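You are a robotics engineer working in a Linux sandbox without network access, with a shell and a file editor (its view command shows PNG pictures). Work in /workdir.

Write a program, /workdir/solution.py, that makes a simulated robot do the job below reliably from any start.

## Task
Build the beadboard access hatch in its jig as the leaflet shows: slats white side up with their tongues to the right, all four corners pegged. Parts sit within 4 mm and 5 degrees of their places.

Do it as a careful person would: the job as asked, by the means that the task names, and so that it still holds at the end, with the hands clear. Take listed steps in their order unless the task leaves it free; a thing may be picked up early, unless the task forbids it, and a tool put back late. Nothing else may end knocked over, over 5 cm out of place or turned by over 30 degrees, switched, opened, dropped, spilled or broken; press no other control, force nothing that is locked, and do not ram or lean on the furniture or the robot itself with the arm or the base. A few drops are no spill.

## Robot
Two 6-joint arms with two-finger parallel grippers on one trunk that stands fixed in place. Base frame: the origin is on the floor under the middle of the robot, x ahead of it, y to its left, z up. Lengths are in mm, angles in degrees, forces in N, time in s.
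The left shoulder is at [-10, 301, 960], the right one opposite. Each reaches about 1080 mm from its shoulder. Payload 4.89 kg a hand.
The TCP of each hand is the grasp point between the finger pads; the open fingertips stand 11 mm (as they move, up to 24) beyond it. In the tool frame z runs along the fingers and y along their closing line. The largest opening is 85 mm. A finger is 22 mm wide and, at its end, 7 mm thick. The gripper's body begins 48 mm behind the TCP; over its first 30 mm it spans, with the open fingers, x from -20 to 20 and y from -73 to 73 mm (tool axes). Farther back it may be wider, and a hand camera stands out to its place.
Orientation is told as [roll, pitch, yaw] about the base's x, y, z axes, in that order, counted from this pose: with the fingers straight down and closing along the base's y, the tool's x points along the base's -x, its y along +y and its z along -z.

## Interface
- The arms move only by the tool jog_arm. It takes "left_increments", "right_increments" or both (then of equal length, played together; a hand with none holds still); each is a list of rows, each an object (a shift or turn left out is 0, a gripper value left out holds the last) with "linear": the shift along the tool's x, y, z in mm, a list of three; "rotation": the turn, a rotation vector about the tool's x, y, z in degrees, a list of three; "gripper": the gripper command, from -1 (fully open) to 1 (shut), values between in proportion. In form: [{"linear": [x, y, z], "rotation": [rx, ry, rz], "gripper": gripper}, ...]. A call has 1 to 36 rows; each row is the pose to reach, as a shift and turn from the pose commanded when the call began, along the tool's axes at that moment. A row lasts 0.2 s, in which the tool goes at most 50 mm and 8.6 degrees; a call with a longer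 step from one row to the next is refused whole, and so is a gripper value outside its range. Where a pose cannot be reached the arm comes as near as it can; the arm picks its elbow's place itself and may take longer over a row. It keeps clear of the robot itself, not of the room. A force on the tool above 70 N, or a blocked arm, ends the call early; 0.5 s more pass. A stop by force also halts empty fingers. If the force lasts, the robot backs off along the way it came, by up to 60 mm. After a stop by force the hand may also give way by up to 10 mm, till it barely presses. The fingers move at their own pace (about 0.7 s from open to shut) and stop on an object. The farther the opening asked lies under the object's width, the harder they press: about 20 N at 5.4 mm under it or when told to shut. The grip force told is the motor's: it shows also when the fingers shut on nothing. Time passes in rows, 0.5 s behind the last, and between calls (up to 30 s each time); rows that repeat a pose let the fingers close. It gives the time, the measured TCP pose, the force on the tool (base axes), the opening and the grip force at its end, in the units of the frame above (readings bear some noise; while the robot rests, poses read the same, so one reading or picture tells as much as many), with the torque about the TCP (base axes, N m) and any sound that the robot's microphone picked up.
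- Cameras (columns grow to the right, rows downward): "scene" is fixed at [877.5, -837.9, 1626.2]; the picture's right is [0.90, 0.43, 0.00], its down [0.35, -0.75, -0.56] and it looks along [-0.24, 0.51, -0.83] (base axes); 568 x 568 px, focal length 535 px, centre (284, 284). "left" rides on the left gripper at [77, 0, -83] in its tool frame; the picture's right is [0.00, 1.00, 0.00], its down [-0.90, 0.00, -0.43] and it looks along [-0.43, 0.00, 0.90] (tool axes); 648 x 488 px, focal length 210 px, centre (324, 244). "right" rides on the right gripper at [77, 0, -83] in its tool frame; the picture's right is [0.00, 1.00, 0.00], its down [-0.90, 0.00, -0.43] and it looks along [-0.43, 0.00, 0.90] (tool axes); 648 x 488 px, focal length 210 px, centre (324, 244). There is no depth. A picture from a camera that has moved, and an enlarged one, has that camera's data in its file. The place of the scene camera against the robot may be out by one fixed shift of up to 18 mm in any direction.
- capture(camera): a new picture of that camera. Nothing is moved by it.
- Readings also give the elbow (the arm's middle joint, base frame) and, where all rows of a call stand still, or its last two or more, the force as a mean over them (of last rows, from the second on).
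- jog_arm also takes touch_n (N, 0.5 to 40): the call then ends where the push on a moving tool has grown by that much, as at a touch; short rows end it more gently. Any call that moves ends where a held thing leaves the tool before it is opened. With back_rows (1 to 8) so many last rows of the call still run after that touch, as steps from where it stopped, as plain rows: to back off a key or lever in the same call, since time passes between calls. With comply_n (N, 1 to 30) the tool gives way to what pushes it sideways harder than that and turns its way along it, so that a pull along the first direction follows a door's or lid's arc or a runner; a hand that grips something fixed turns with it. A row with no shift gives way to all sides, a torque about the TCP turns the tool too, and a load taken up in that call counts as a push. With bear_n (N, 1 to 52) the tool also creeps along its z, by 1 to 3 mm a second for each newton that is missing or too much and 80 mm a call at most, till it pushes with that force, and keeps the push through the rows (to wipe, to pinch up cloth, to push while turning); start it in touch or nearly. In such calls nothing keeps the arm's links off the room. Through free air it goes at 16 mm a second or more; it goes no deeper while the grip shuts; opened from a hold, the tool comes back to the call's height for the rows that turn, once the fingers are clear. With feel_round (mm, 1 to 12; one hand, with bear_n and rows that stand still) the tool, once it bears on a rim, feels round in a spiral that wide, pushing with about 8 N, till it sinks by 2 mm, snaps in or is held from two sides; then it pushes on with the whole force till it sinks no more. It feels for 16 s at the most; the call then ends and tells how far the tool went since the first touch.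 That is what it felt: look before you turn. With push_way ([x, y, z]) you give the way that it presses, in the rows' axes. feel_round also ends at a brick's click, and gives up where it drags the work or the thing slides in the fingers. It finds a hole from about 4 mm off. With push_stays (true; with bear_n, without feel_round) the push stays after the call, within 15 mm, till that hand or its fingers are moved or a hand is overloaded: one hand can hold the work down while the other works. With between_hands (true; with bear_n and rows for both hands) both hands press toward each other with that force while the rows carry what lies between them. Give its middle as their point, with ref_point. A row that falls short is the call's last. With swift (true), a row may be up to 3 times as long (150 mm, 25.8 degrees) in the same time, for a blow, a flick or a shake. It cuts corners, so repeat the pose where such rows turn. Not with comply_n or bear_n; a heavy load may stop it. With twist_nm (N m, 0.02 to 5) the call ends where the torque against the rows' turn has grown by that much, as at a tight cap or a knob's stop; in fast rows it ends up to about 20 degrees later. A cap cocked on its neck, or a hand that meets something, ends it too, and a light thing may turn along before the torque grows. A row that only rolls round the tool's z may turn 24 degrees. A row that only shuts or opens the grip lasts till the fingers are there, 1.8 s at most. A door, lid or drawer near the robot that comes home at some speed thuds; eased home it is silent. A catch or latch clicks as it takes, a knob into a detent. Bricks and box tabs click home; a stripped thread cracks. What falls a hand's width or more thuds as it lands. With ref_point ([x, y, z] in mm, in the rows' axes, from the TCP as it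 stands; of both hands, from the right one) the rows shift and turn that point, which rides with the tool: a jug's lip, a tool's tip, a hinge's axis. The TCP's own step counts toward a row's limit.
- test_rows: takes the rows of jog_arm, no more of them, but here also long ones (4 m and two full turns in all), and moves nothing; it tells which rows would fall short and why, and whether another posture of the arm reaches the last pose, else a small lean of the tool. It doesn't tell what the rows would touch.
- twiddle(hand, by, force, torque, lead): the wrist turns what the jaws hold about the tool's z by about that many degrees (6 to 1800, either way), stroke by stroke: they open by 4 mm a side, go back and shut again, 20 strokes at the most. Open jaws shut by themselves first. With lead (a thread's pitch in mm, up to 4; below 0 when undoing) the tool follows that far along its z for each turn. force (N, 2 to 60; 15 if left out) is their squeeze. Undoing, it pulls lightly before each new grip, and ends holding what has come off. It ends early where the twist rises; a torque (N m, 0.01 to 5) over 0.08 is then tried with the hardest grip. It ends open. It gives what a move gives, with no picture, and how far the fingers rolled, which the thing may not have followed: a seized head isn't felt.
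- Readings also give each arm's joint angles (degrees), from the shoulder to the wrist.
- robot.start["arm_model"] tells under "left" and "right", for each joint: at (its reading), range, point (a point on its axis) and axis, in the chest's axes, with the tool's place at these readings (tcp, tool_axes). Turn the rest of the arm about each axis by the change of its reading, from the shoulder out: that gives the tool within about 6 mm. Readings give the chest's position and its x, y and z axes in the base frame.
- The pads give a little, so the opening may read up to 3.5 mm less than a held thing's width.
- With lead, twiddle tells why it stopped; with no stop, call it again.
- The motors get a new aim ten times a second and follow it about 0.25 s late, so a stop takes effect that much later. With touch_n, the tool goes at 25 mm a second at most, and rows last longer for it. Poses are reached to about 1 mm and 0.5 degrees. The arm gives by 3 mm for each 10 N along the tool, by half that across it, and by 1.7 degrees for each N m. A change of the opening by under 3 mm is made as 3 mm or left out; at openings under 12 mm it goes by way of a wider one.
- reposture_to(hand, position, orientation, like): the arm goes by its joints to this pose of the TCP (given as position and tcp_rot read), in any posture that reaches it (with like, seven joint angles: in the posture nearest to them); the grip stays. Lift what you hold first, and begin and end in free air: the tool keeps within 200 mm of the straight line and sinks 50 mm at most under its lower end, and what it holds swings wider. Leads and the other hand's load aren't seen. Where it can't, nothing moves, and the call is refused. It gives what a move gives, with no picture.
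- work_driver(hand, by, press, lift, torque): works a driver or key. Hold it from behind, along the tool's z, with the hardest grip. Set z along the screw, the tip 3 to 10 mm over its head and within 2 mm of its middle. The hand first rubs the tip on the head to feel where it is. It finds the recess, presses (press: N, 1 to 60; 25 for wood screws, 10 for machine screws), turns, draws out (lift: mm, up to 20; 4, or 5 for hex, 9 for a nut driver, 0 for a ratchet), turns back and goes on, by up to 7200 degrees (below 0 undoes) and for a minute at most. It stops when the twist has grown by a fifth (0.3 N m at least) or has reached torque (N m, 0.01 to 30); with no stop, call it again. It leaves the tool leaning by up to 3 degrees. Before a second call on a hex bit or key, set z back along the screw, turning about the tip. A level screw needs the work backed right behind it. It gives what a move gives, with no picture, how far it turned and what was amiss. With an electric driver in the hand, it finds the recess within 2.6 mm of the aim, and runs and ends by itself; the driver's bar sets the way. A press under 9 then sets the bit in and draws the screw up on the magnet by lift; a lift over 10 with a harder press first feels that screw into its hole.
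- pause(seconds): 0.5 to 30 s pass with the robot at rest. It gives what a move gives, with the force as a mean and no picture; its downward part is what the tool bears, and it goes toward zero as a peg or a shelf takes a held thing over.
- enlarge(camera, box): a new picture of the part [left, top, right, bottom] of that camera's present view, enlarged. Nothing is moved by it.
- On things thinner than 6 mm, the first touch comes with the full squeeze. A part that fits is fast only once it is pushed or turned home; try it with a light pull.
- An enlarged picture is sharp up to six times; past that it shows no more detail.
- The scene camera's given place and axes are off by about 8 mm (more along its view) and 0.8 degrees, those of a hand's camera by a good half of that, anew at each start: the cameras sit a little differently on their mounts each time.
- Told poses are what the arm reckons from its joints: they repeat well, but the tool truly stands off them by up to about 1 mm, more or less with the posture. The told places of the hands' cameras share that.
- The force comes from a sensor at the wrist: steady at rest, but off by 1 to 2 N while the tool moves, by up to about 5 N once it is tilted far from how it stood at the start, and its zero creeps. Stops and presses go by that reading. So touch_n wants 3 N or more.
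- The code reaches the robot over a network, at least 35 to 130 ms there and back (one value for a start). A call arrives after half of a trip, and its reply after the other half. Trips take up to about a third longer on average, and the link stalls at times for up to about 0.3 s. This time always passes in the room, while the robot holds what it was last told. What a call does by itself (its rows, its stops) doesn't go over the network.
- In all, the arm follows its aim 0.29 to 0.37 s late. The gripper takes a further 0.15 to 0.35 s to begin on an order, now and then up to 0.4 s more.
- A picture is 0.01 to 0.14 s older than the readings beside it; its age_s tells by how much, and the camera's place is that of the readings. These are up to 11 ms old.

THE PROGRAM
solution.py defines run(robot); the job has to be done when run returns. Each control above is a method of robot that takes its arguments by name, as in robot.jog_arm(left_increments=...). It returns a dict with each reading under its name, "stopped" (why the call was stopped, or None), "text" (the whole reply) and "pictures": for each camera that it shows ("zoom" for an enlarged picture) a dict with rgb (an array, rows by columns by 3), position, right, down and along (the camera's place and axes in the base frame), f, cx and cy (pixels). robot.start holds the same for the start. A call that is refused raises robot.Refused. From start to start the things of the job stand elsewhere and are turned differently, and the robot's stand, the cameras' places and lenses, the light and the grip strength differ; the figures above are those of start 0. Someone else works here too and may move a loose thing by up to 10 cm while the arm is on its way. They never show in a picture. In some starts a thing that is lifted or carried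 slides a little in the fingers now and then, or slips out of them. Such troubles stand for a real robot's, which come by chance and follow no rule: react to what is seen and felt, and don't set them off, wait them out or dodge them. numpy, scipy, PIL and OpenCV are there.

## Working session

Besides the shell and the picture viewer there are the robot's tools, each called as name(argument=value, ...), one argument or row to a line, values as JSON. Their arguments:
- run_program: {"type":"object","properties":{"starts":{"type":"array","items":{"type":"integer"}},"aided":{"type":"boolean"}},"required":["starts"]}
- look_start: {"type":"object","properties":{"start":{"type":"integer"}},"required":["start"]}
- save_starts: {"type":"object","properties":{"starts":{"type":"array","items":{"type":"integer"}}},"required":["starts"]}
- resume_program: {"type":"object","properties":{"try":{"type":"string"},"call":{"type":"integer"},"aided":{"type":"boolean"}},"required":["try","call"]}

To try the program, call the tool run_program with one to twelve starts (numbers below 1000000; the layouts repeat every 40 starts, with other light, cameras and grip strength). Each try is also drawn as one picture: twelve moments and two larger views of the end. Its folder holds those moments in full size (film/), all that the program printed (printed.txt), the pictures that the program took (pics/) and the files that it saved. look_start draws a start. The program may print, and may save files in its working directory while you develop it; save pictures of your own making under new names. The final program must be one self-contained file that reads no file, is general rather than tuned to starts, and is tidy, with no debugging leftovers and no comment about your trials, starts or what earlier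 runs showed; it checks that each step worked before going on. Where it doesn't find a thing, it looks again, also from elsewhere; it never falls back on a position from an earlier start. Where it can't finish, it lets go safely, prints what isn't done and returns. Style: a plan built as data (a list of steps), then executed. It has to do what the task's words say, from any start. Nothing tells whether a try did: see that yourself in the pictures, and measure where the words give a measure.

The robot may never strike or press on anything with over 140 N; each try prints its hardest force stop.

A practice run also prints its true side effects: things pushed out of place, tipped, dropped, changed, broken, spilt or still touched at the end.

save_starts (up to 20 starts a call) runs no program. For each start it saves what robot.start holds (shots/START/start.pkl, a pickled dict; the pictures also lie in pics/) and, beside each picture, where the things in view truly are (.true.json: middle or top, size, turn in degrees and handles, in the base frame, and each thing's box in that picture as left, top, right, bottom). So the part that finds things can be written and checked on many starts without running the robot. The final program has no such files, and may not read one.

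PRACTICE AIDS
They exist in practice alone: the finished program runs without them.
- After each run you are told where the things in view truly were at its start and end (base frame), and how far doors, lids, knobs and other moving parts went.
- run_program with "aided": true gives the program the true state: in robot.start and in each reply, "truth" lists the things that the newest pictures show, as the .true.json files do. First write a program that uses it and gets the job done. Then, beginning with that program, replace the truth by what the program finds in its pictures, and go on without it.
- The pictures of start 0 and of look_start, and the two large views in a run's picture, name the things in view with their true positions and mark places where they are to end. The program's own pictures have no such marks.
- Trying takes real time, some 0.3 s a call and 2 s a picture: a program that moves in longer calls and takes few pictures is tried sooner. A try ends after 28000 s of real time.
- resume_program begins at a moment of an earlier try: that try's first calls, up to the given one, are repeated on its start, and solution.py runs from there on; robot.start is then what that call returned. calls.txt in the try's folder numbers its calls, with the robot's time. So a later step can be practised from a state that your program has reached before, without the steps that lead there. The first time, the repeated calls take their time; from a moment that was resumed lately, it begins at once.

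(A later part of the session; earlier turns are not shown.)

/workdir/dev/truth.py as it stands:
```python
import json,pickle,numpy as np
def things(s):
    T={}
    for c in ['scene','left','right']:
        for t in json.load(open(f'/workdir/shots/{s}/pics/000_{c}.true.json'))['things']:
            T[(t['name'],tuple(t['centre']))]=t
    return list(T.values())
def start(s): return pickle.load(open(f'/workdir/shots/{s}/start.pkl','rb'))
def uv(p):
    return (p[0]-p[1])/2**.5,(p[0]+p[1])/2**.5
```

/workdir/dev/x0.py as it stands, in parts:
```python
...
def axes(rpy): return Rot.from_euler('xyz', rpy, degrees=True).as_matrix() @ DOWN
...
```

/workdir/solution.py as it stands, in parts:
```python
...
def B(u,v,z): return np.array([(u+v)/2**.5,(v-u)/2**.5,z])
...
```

View /tmp/m0.png

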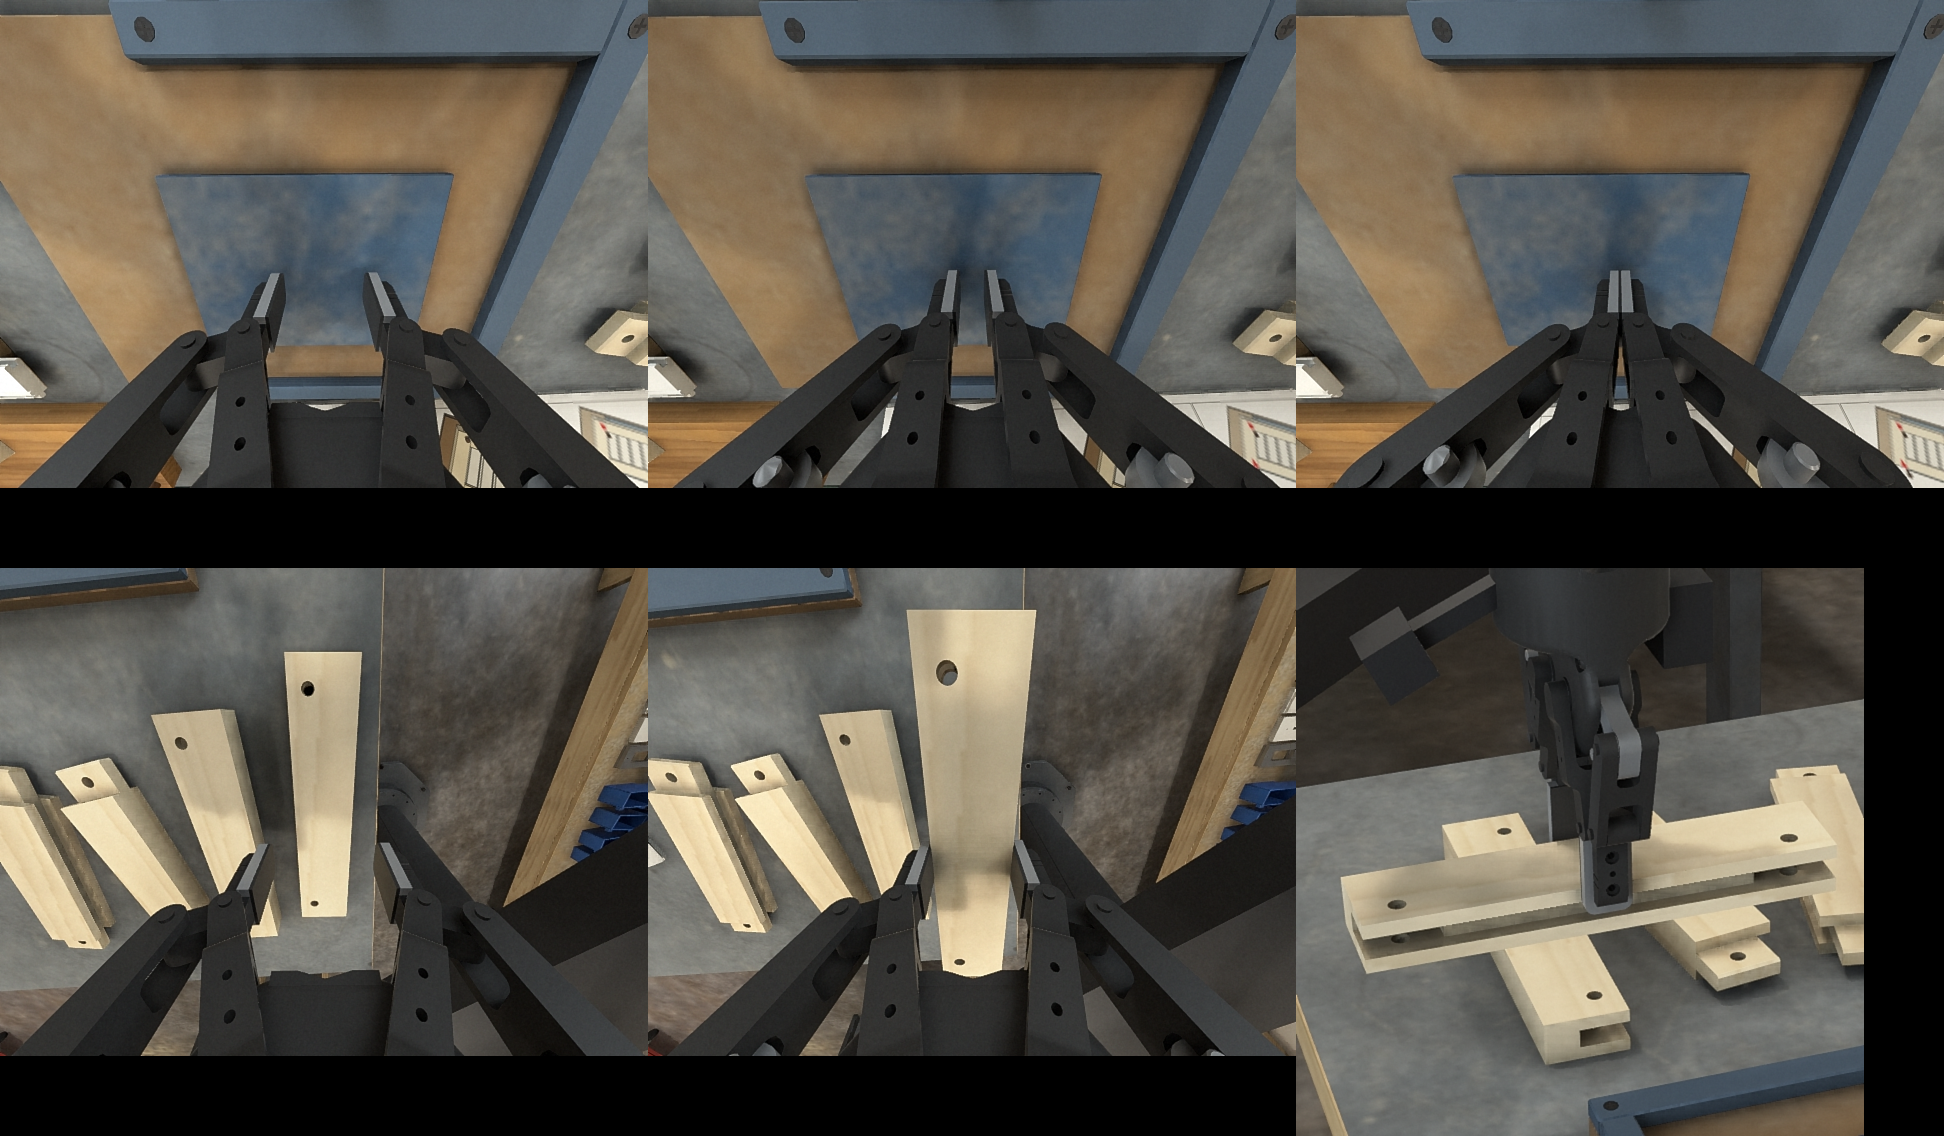

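```bash
cd /workdir
python3 -c "
import sys; sys.path.insert(0,'dev')
from truth import *
from x0 import *
np.set_printoptions(precision=2,suppress=True,linewidth=200)
for s in range(0,40,2):
    d=start(s); p=d['pictures']['right']; R=axes(d['right_tcp_rot']); C=np.array([p['right'],p['down'],p['along']]).T
    m=d['arm_model']['right']
    print(s,p['f'],p['cx'],p['rgb'].shape[:2],R.T@(p['position']-d['right_position']),(R.T@C)[:,2]*100,d['right_position'],d['left_position'],np.array(m['tcp'])+d['chest position']-d['right_position'])
"
python3 - <<'EOF'
from PIL import Image
im=Image.new('RGB',(324*6,244*5))
for i in range(30):
    im.paste(Image.open(f'/workdir/shots/{i+10}/pics/000_right.png').resize((324,244)),((i%6)*324,(i//6)*244))
im.save('/tmp/m0.png')
EOF
```

```text
0 210.2 324.0 (488, 648) [ 76.76  -1.13 -82.64] [-43.04  -0.08  90.27] [487.9, -465.6, 1055.1] [559.4, -31.7, 1083.9] [-0.1 -0.1  0. ]
2 210.2 324.0 (488, 648) [ 77.7   1.1 -82.6] [-43.16   0.13  90.21] [452.7, -386.2, 1054.4] [542.2, 142.4, 1021.0] [-0.2 -0.2 -0.1]
4 210.2 324.0 (488, 648) [ 78.2   -0.18 -82.7 ] [-42.9    0.01  90.33] [566.3, -523.9, 1073.2] [556.5, 68.1, 1083.8] [-0.1 -0.3  0.1]
6 210.2 324.0 (488, 648) [ 75.8  -0.2 -83. ] [-43.03   0.06  90.28] [620.6, -506.6, 1025.2] [558.2, 47.0, 1021.5] [ 0.   0.  -0.1]
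8 210.2 324.0 (488, 648) [ 76.7   1.  -82.8] [-43.18  -0.2   90.2 ] [589.8, -488.5, 1043.4] [559.6, 33.8, 1051.5] [ 0.1 -0.1  0. ]
10 210.2 324.0 (488, 648) [ 78.    0.1 -82.7] [-43.09   0.    90.24] [654.3, -406.0, 1034.8] [551.0, 100.9, 994.0] [-0.2 -0.3  0. ]
12 210.2 324.0 (488, 648) [ 77.3  -1.2 -82.6] [-43.02   0.05  90.28] [621.2, -468.1, 1056.7] [556.5, 67.5, 1045.4] [-0.2 -0.2  0.1]
14 210.2 324.0 (488, 648) [ 76.1  -1.  -82.8] [-43.21   0.22  90.18] [591.0, -534.0, 1037.5] [560.2, 18.1, 1026.6] [-0.1 -0.2  0. ]
16 210.2 324.0 (488, 648) [ 76.6  -1.1 -82.9] [-42.92   0.08  90.33] [525.5, -572.0, 1070.4] [644.0, 78.0, 1005.4] [-0.2 -0.3  0. ]
18 210.2 324.0 (488, 648) [ 77.6  -0.8 -83.1] [-42.94   0.07  90.32] [605.7, -391.5, 995.6] [554.8, 81.0, 987.0] [0.1 0.  0. ]
20 210.2 324.0 (488, 648) [ 77.01  -0.91 -82.1 ] [-43.04  -0.1   90.26] [595.0, -400.1, 1090.6] [656.1, 101.0, 984.5] [ 0.   0.1 -0.1]
22 210.2 324.0 (488, 648) [ 76.3    0.97 -82.9 ] [-43.02  -0.06  90.28] [552.7, -362.5, 1006.9] [550.7, 103.4, 1067.6] [ 0.  -0.3  0. ]
24 210.2 324.0 (488, 648) [ 76.06  -0.07 -82.83] [-43.12   0.06  90.23] [552.0, -359.7, 1056.7] [662.2, 123.6, 984.5] [-0.1 -0.1  0. ]
26 210.2 324.0 (488, 648) [ 76.3  -0.7 -82.8] [-43.19  -0.02  90.19] [494.2, -460.5, 1055.3] [558.6, 42.9, 1067.8] [ 0.   0.  -0.1]
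28 210.2 324.0 (488, 648) [ 78.2  -0.4 -82.9] [-43.1   -0.08  90.23] [492.1, -363.1, 985.8] [559.1, 41.0, 1086.6] [-0.3 -0.1  0. ]
30 210.2 324.0 (488, 648) [ 76.7   -1.53 -82.8 ] [-42.94   0.    90.32] [439.7, -398.2, 1000.3] [556.6, 69.4, 1086.4] [ 0.1 -0.5 -0.1]
32 210.2 324.0 (488, 648) [ 76.6   1.1 -82.8] [-43.12  -0.1   90.22] [496.9, -351.7, 1038.1] [558.6, 45.8, 1038.9] [0.  0.1 0.1]
34 210.2 324.0 (488, 648) [ 76.6  -1.  -82.7] [-43.06   0.03  90.25] [607.2, -428.3, 995.4] [552.9, 92.8, 1022.0] [0.1 0.1 0.2]
36 210.2 324.0 (488, 648) [ 75.6   0.4 -82.7] [-43.07  -0.13  90.25] [563.2, -306.2, 1025.2] [522.0, 205.0, 1050.1] [ 0.  -0.3  0.1]
38 210.2 324.0 (488, 648) [ 77.05   1.03 -82.97] [-42.99  -0.17  90.3 ] [513.3, -460.4, 1012.8] [641.0, 85.7, 988.3] [ 0.  -0.4  0. ]
```

View /tmp/m0.png

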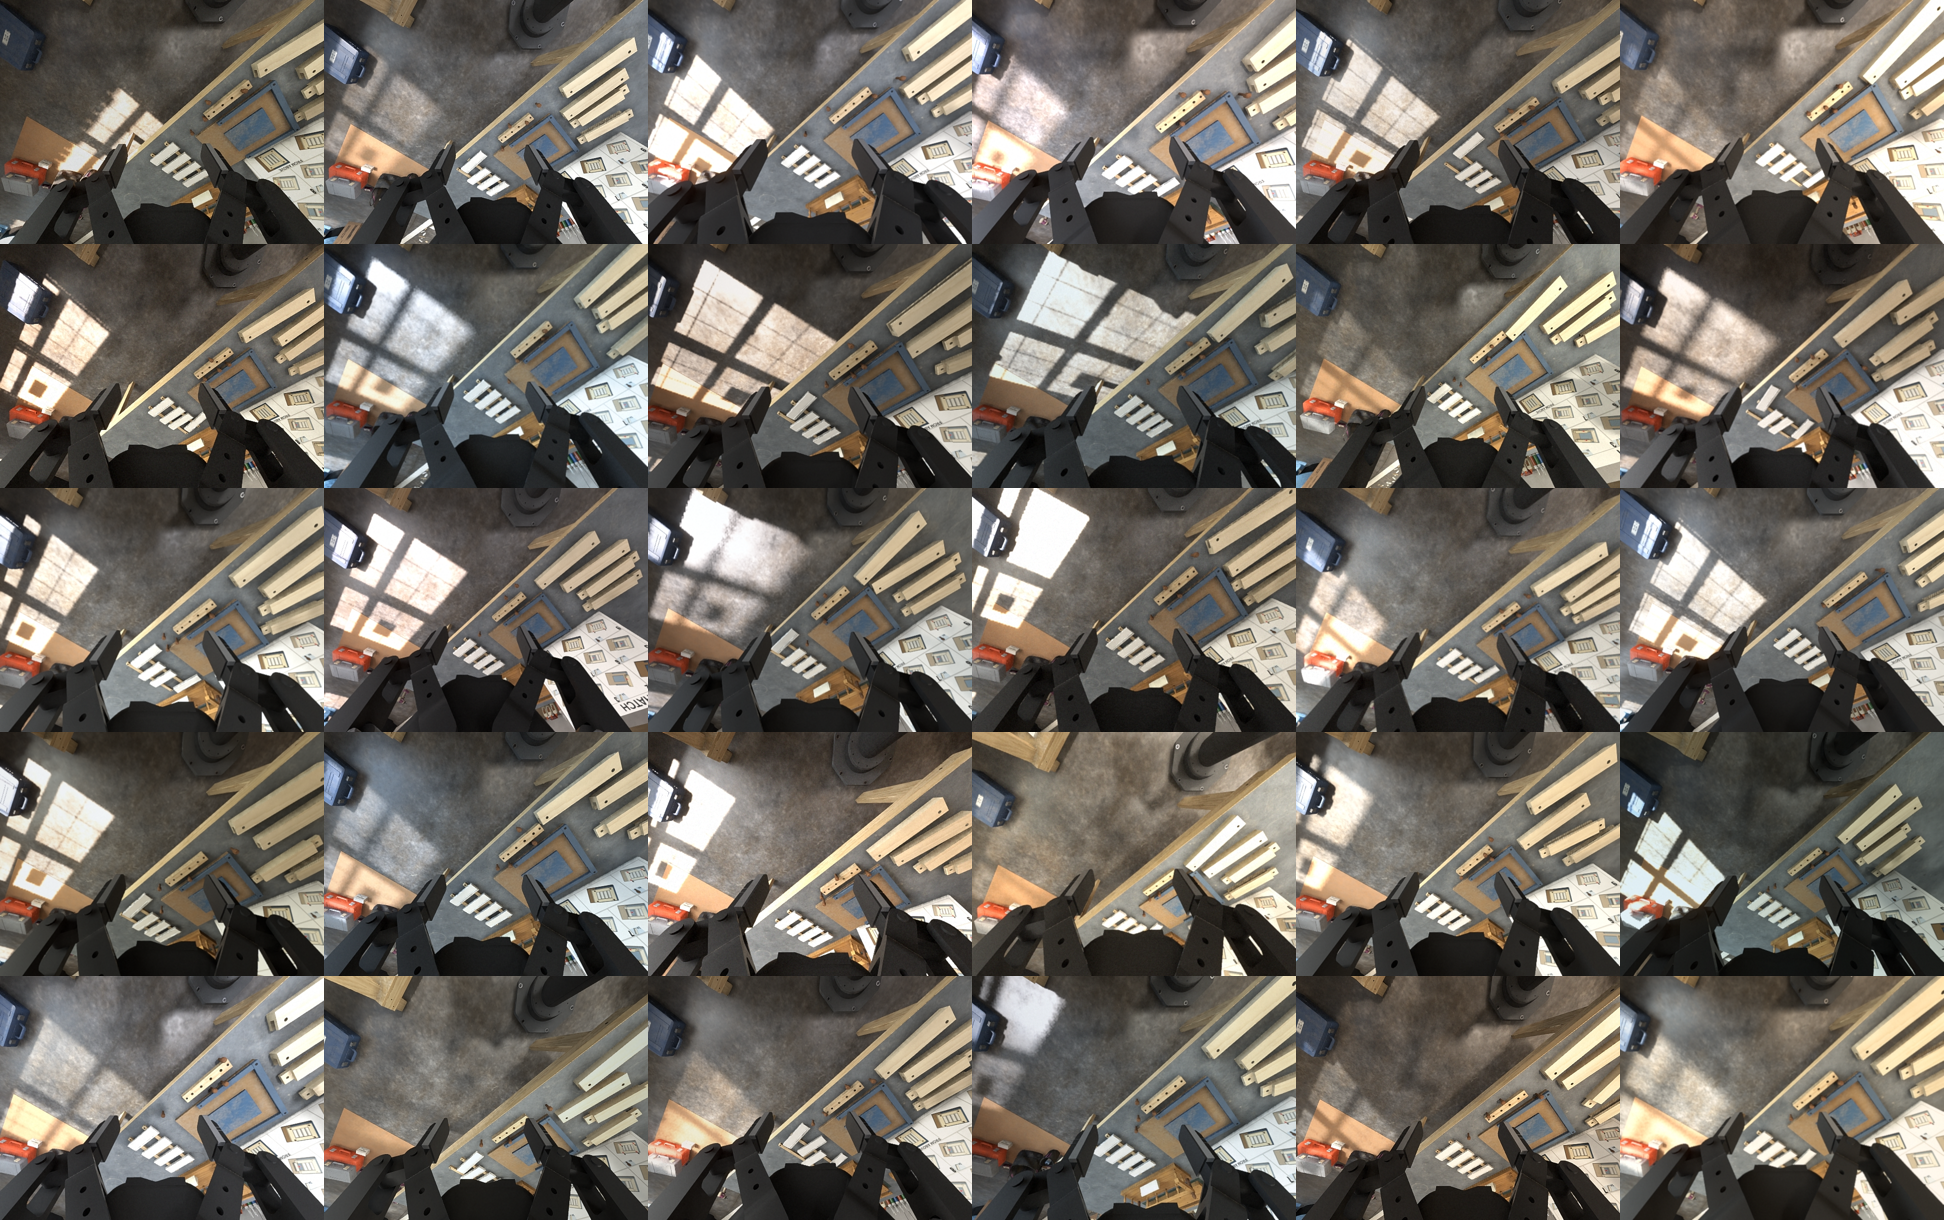

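```bash
cd /workdir; mkdir -p src; cat > src/a_geometry.py <<'EOF'
# ---------------------------------------------------------------- geometry
# A pose is a 4 x 4 matrix; lengths are in mm and angles in degrees.

FINGERS_DOWN = np.diag([-1.0, 1.0, -1.0, 1.0])


def shift(x=0.0, y=0.0, z=0.0):
    T = np.eye(4)
    T[:3, 3] = x, y, z
    return T


def turn(x=0.0, y=0.0, z=0.0):
    """The pose turned by a rotation vector."""
    T = np.eye(4)
    T[:3, :3] = cv2.Rodrigues(np.radians([x, y, z]).astype(float))[0]
    return T


def nudge(six):
    return shift(*six[:3]) @ turn(*six[3:])


def inverse(T):
    return np.linalg.inv(T)


def apply(T, points):
    return np.asarray(points, float) @ T[:3, :3].T + T[:3, 3]


def rotation_of(T):
    return Rotation.from_matrix(T[:3, :3]).as_rotvec(degrees=True)


def apart(A, B):
    """Distance and angle between two poses."""
    D = inverse(A) @ B
    return np.linalg.norm(D[:3, 3]), np.linalg.norm(rotation_of(D))


def heading(T):
    return np.degrees(np.arctan2(T[1, 0] - T[0, 1], T[0, 0] + T[1, 1]))


def slope(T):
    return np.degrees(np.arccos(min(1.0, abs(T[2, 2]))))


def levelled(T):
    return shift(*T[:3, 3]) @ turn(z=heading(T))


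def raised(T, height):
    return shift(z=height) @ T


def at_height(T, z):
    return raised(T, z - T[2, 3])


def hand_at(x, y, z, yaw=0.0, lean=0.0):
    """A tool pose; at yaw 0 the camera is on the -x side, and a positive lean lifts it."""
    return shift(x, y, z) @ turn(z=yaw) @ turn(y=lean) @ FINGERS_DOWN


def box_corners(x, y, z):
    return np.array([[a, b, c] for a in x for b in y for c in z], float)
EOF
cat > src/b_arm.py <<'EOF'
# ---------------------------------------------------------------- the arm

class Trouble(Exception):
    """A step did not work out."""


def tip_length(gap):
    """How far the fingertips stand beyond the TCP at this opening."""
    return np.interp(gap, [0, 15, 30, 47, 55, 65, 85], [24.1, 24.5, 23.7, 21.7, 20.3, 17.9, 11.2])


class Arm:
    def __init__(self, robot, side):
        self.robot, self.side = robot, side
        self.model = robot.start["arm_model"][side]
        self.chest = shift(*robot.start["chest position"])
        self.chest[:3, :3] = np.transpose(robot.start["chest axes"])
        self.read(robot.start)

    def read(self, reply):
        side = self.side
        self.pose = shift(*reply[side + "_position"])
        self.pose[:3, :3] = Rotation.from_euler("xyz", reply[side + "_tcp_rot"], degrees=True).as_matrix()
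        self.pose = self.pose @ FINGERS_DOWN
        self.force = np.array(reply.get(side + "_mean force") or reply[side + "_wrist_force"])
        self.gap = reply[side + "_finger_gap"]
        self.stopped = reply["stopped"]

    def forward(self, joints):
        """The tool's pose at these joint angles, and its Jacobian."""
        T, lines = self.chest, []
        for angle, point, axis in zip(joints - self.model["at"], self.model["point"], self.model["axis"]):
            lines.append((apply(T, point), T[:3, :3] @ axis))
            T = T @ shift(*point) @ turn(*np.multiply(axis, angle)) @ shift(*np.negative(point))
        tool = shift(*self.model["tcp"])
        tool[:3, :3] = np.transpose(self.model["tool_axes"])
        T = T @ tool
        points, axes = np.array(lines).transpose(1, 0, 2)
        return T, np.hstack([np.radians(np.cross(axes, T[:3, 3] - points)), axes]).T

    def reaches(self, target):
        """Whether the arm gets there with a bent elbow and its joints well within their ranges."""
        joints = np.array(self.model["at"], float)
        for _ in range(40):
            T, J = self.forward(joints)
            miss = np.r_[target[:3, 3] - T[:3, 3], rotation_of(target @ inverse(T))]
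            if np.abs(miss).max() < 0.3:
                break
            step = np.linalg.solve(J.T @ J + 0.002 * np.eye(len(joints)), J.T @ miss)
            joints += step * min(1.0, 25 / np.abs(step).max())
            joints[3] = max(joints[3], 8.0)
        else:
            return False
        joints[-1] = (joints[-1] + 180) % 360 - 180
        low, high = np.transpose(self.model["range"])
        inside = (joints > low + 6) & (joints < high - 6) | (low == high)
        return bool(inside.all() and joints[3] > 16 and 30 < joints[5] < 150)

    def yaw_of(self, T):
        """The tool's yaw, counted so that the wrist does not pass its end stop."""
        x, y = T[:2, 3] - apply(self.chest, self.model["point"][0])[:2]
        middle = np.degrees(np.arctan2(y, x) - np.arcsin(min(1.0, 134 / np.hypot(x, y))))
        return (heading(T @ FINGERS_DOWN) - middle + 180) % 360 - 180 + middle

    def between(self, A, B, pace):
        """Poses on the straight way from A to B, at most `pace` mm and 8 degrees apart."""
        yaws = self.yaw_of(A), self.yaw_of(B)
        leans = [turn(z=-yaw) @ shift(*-T[:3, 3]) @ T for yaw, T in zip(yaws, (A, B))]
        lean = rotation_of(inverse(leans[0]) @ leans[1])
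        way = B[:3, 3] - A[:3, 3]
        count = int(max(np.linalg.norm(way) / pace, (abs(yaws[1] - yaws[0]) + np.linalg.norm(lean)) / 8)) + 1
        return [shift(*A[:3, 3] + s * way) @ turn(z=yaws[0] + s * (yaws[1] - yaws[0])) @ leans[0] @ turn(*s * lean)
                for s in np.arange(1, count + 1) / count]

    def jog(self, poses, gap=None, **options):
        """One call through these poses; tells whether it ran to its end."""
        rows = []
        for T in poses:
            step = inverse(self.pose) @ T
            rows.append({"linear": step[:3, 3].tolist(), "rotation": rotation_of(step).tolist()})
            if gap is not None:
                rows[-1]["gripper"] = float(np.clip(1 - gap / 42.5, -1, 1))
        self.read(self.robot.jog_arm(**{self.side + "_increments": rows}, **options))
        return not self.stopped

    def move(self, *targets, pace=45.0, gap=None, **options):
        """Goes straight from target to target; tells whether it arrived without a stop."""
        poses = [self.pose]
        for target in targets:
            poses += self.between(poses[-1], target, pace)
        poses = poses[1:] + poses[-1:]
        while len(poses) > 36:
            if not self.jog(poses[:30], gap, **options):
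                return False
            poses = poses[30:]
            poses[:1] = self.between(self.pose, poses[0], pace)
        return self.jog(poses, gap, **options)

    def settle(self, target):
        """Takes out what is left of the way to the target."""
        for _ in range(3):
            distance, angle = apart(self.pose, target)
            if distance < 0.25 and angle < 0.15:
                break
            self.move(target)

    def open_to(self, gap):
        return self.jog([self.pose] * 3, gap)
EOF
cat > dev/head.py <<'EOF'
import pickle
import cv2
import numpy as np
from scipy.spatial.transform import Rotation
EOF
cat > dev/collect.py <<'EOF'
def run(robot):
    L, A = Arm(robot,'left'), Arm(robot,'right')
    uv=lambda p:((p[0]-p[1])/2**.5,(p[0]+p[1])/2**.5)
    S=[uv(t['centre']) for t in robot.start['truth'] if 'slat' in t['name'] and t['centre'][2]==755 and t['yaw']==45]
    du=round((np.median([s[0] for s in S])-975)/50)*50
    dv=min(range(-150,151,50),key=lambda d:sum(min(min(abs(s[1]-265-77.1*k-d) for k in range(4)),6) for s in S))
    J=turn(z=-45)@shift(523+du,421.3+dv,752)
    print('stand',du,dv)
    L.move(at_height(L.pose,1100),hand_at(300,520,1150))
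    log=[]
    def shot(name,T,gap=None):
        if not A.reaches(T): print(name,'unreachable'); return
        A.move(T,gap=gap); e0=inverse(T)@A.pose
        if name in('cal0','bars'):
            A.move(T); e1=inverse(T)@A.pose; A.move(T); e2=inverse(T)@A.pose
            print(name,*[(e[:3,3].round(2).tolist(),rotation_of(e).round(2).tolist()) for e in (e0,e1,e2)])
        r=robot.capture(camera='right')
        log.append(dict(name=name,pic=r['pictures']['right'],tool=A.pose,gap=A.gap,truth=r['truth']))
    A.move(at_height(A.pose,1060))
    shot('survey',hand_at(620,-200,1060))
    shot('bars',J@hand_at(-160,0,300,0))
    shot('cal0',J@hand_at(140,0,150,0))
    shot('cal1',J@hand_at(125,30,130,90))
    shot('pegs',J@hand_at(170,-130,170,90))
    shot('cal2',J@hand_at(50,0,120,180,25))
    shot('slats',J@hand_at(300,-30,180,180,25))
    shot('cal3',J@hand_at(125,-60,120,-90,25))
    pickle.dump(dict(log=log,J=J),open('log.pkl','wb'))
EOF
cat dev/head.py src/a_geometry.py src/b_arm.py dev/collect.py > solution.py; python3 -c "
exec(open('solution.py').read())
import time
class R: start=pickle.load(open('shots/1/start.pkl','rb'))
A=Arm(R,'right')
t=time.time()
for x in (900,950,970,980,990): print(x,A.reaches(hand_at(x,-420,775,135)),A.reaches(hand_at(x,-420,775,-45)),A.reaches(hand_at(x,-420,775,180)))
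print(time.time()-t)
"
```

```text
900 True True False
950 True True False
970 True True False
980 False False False
990 False False False
0.06097006797790527
```

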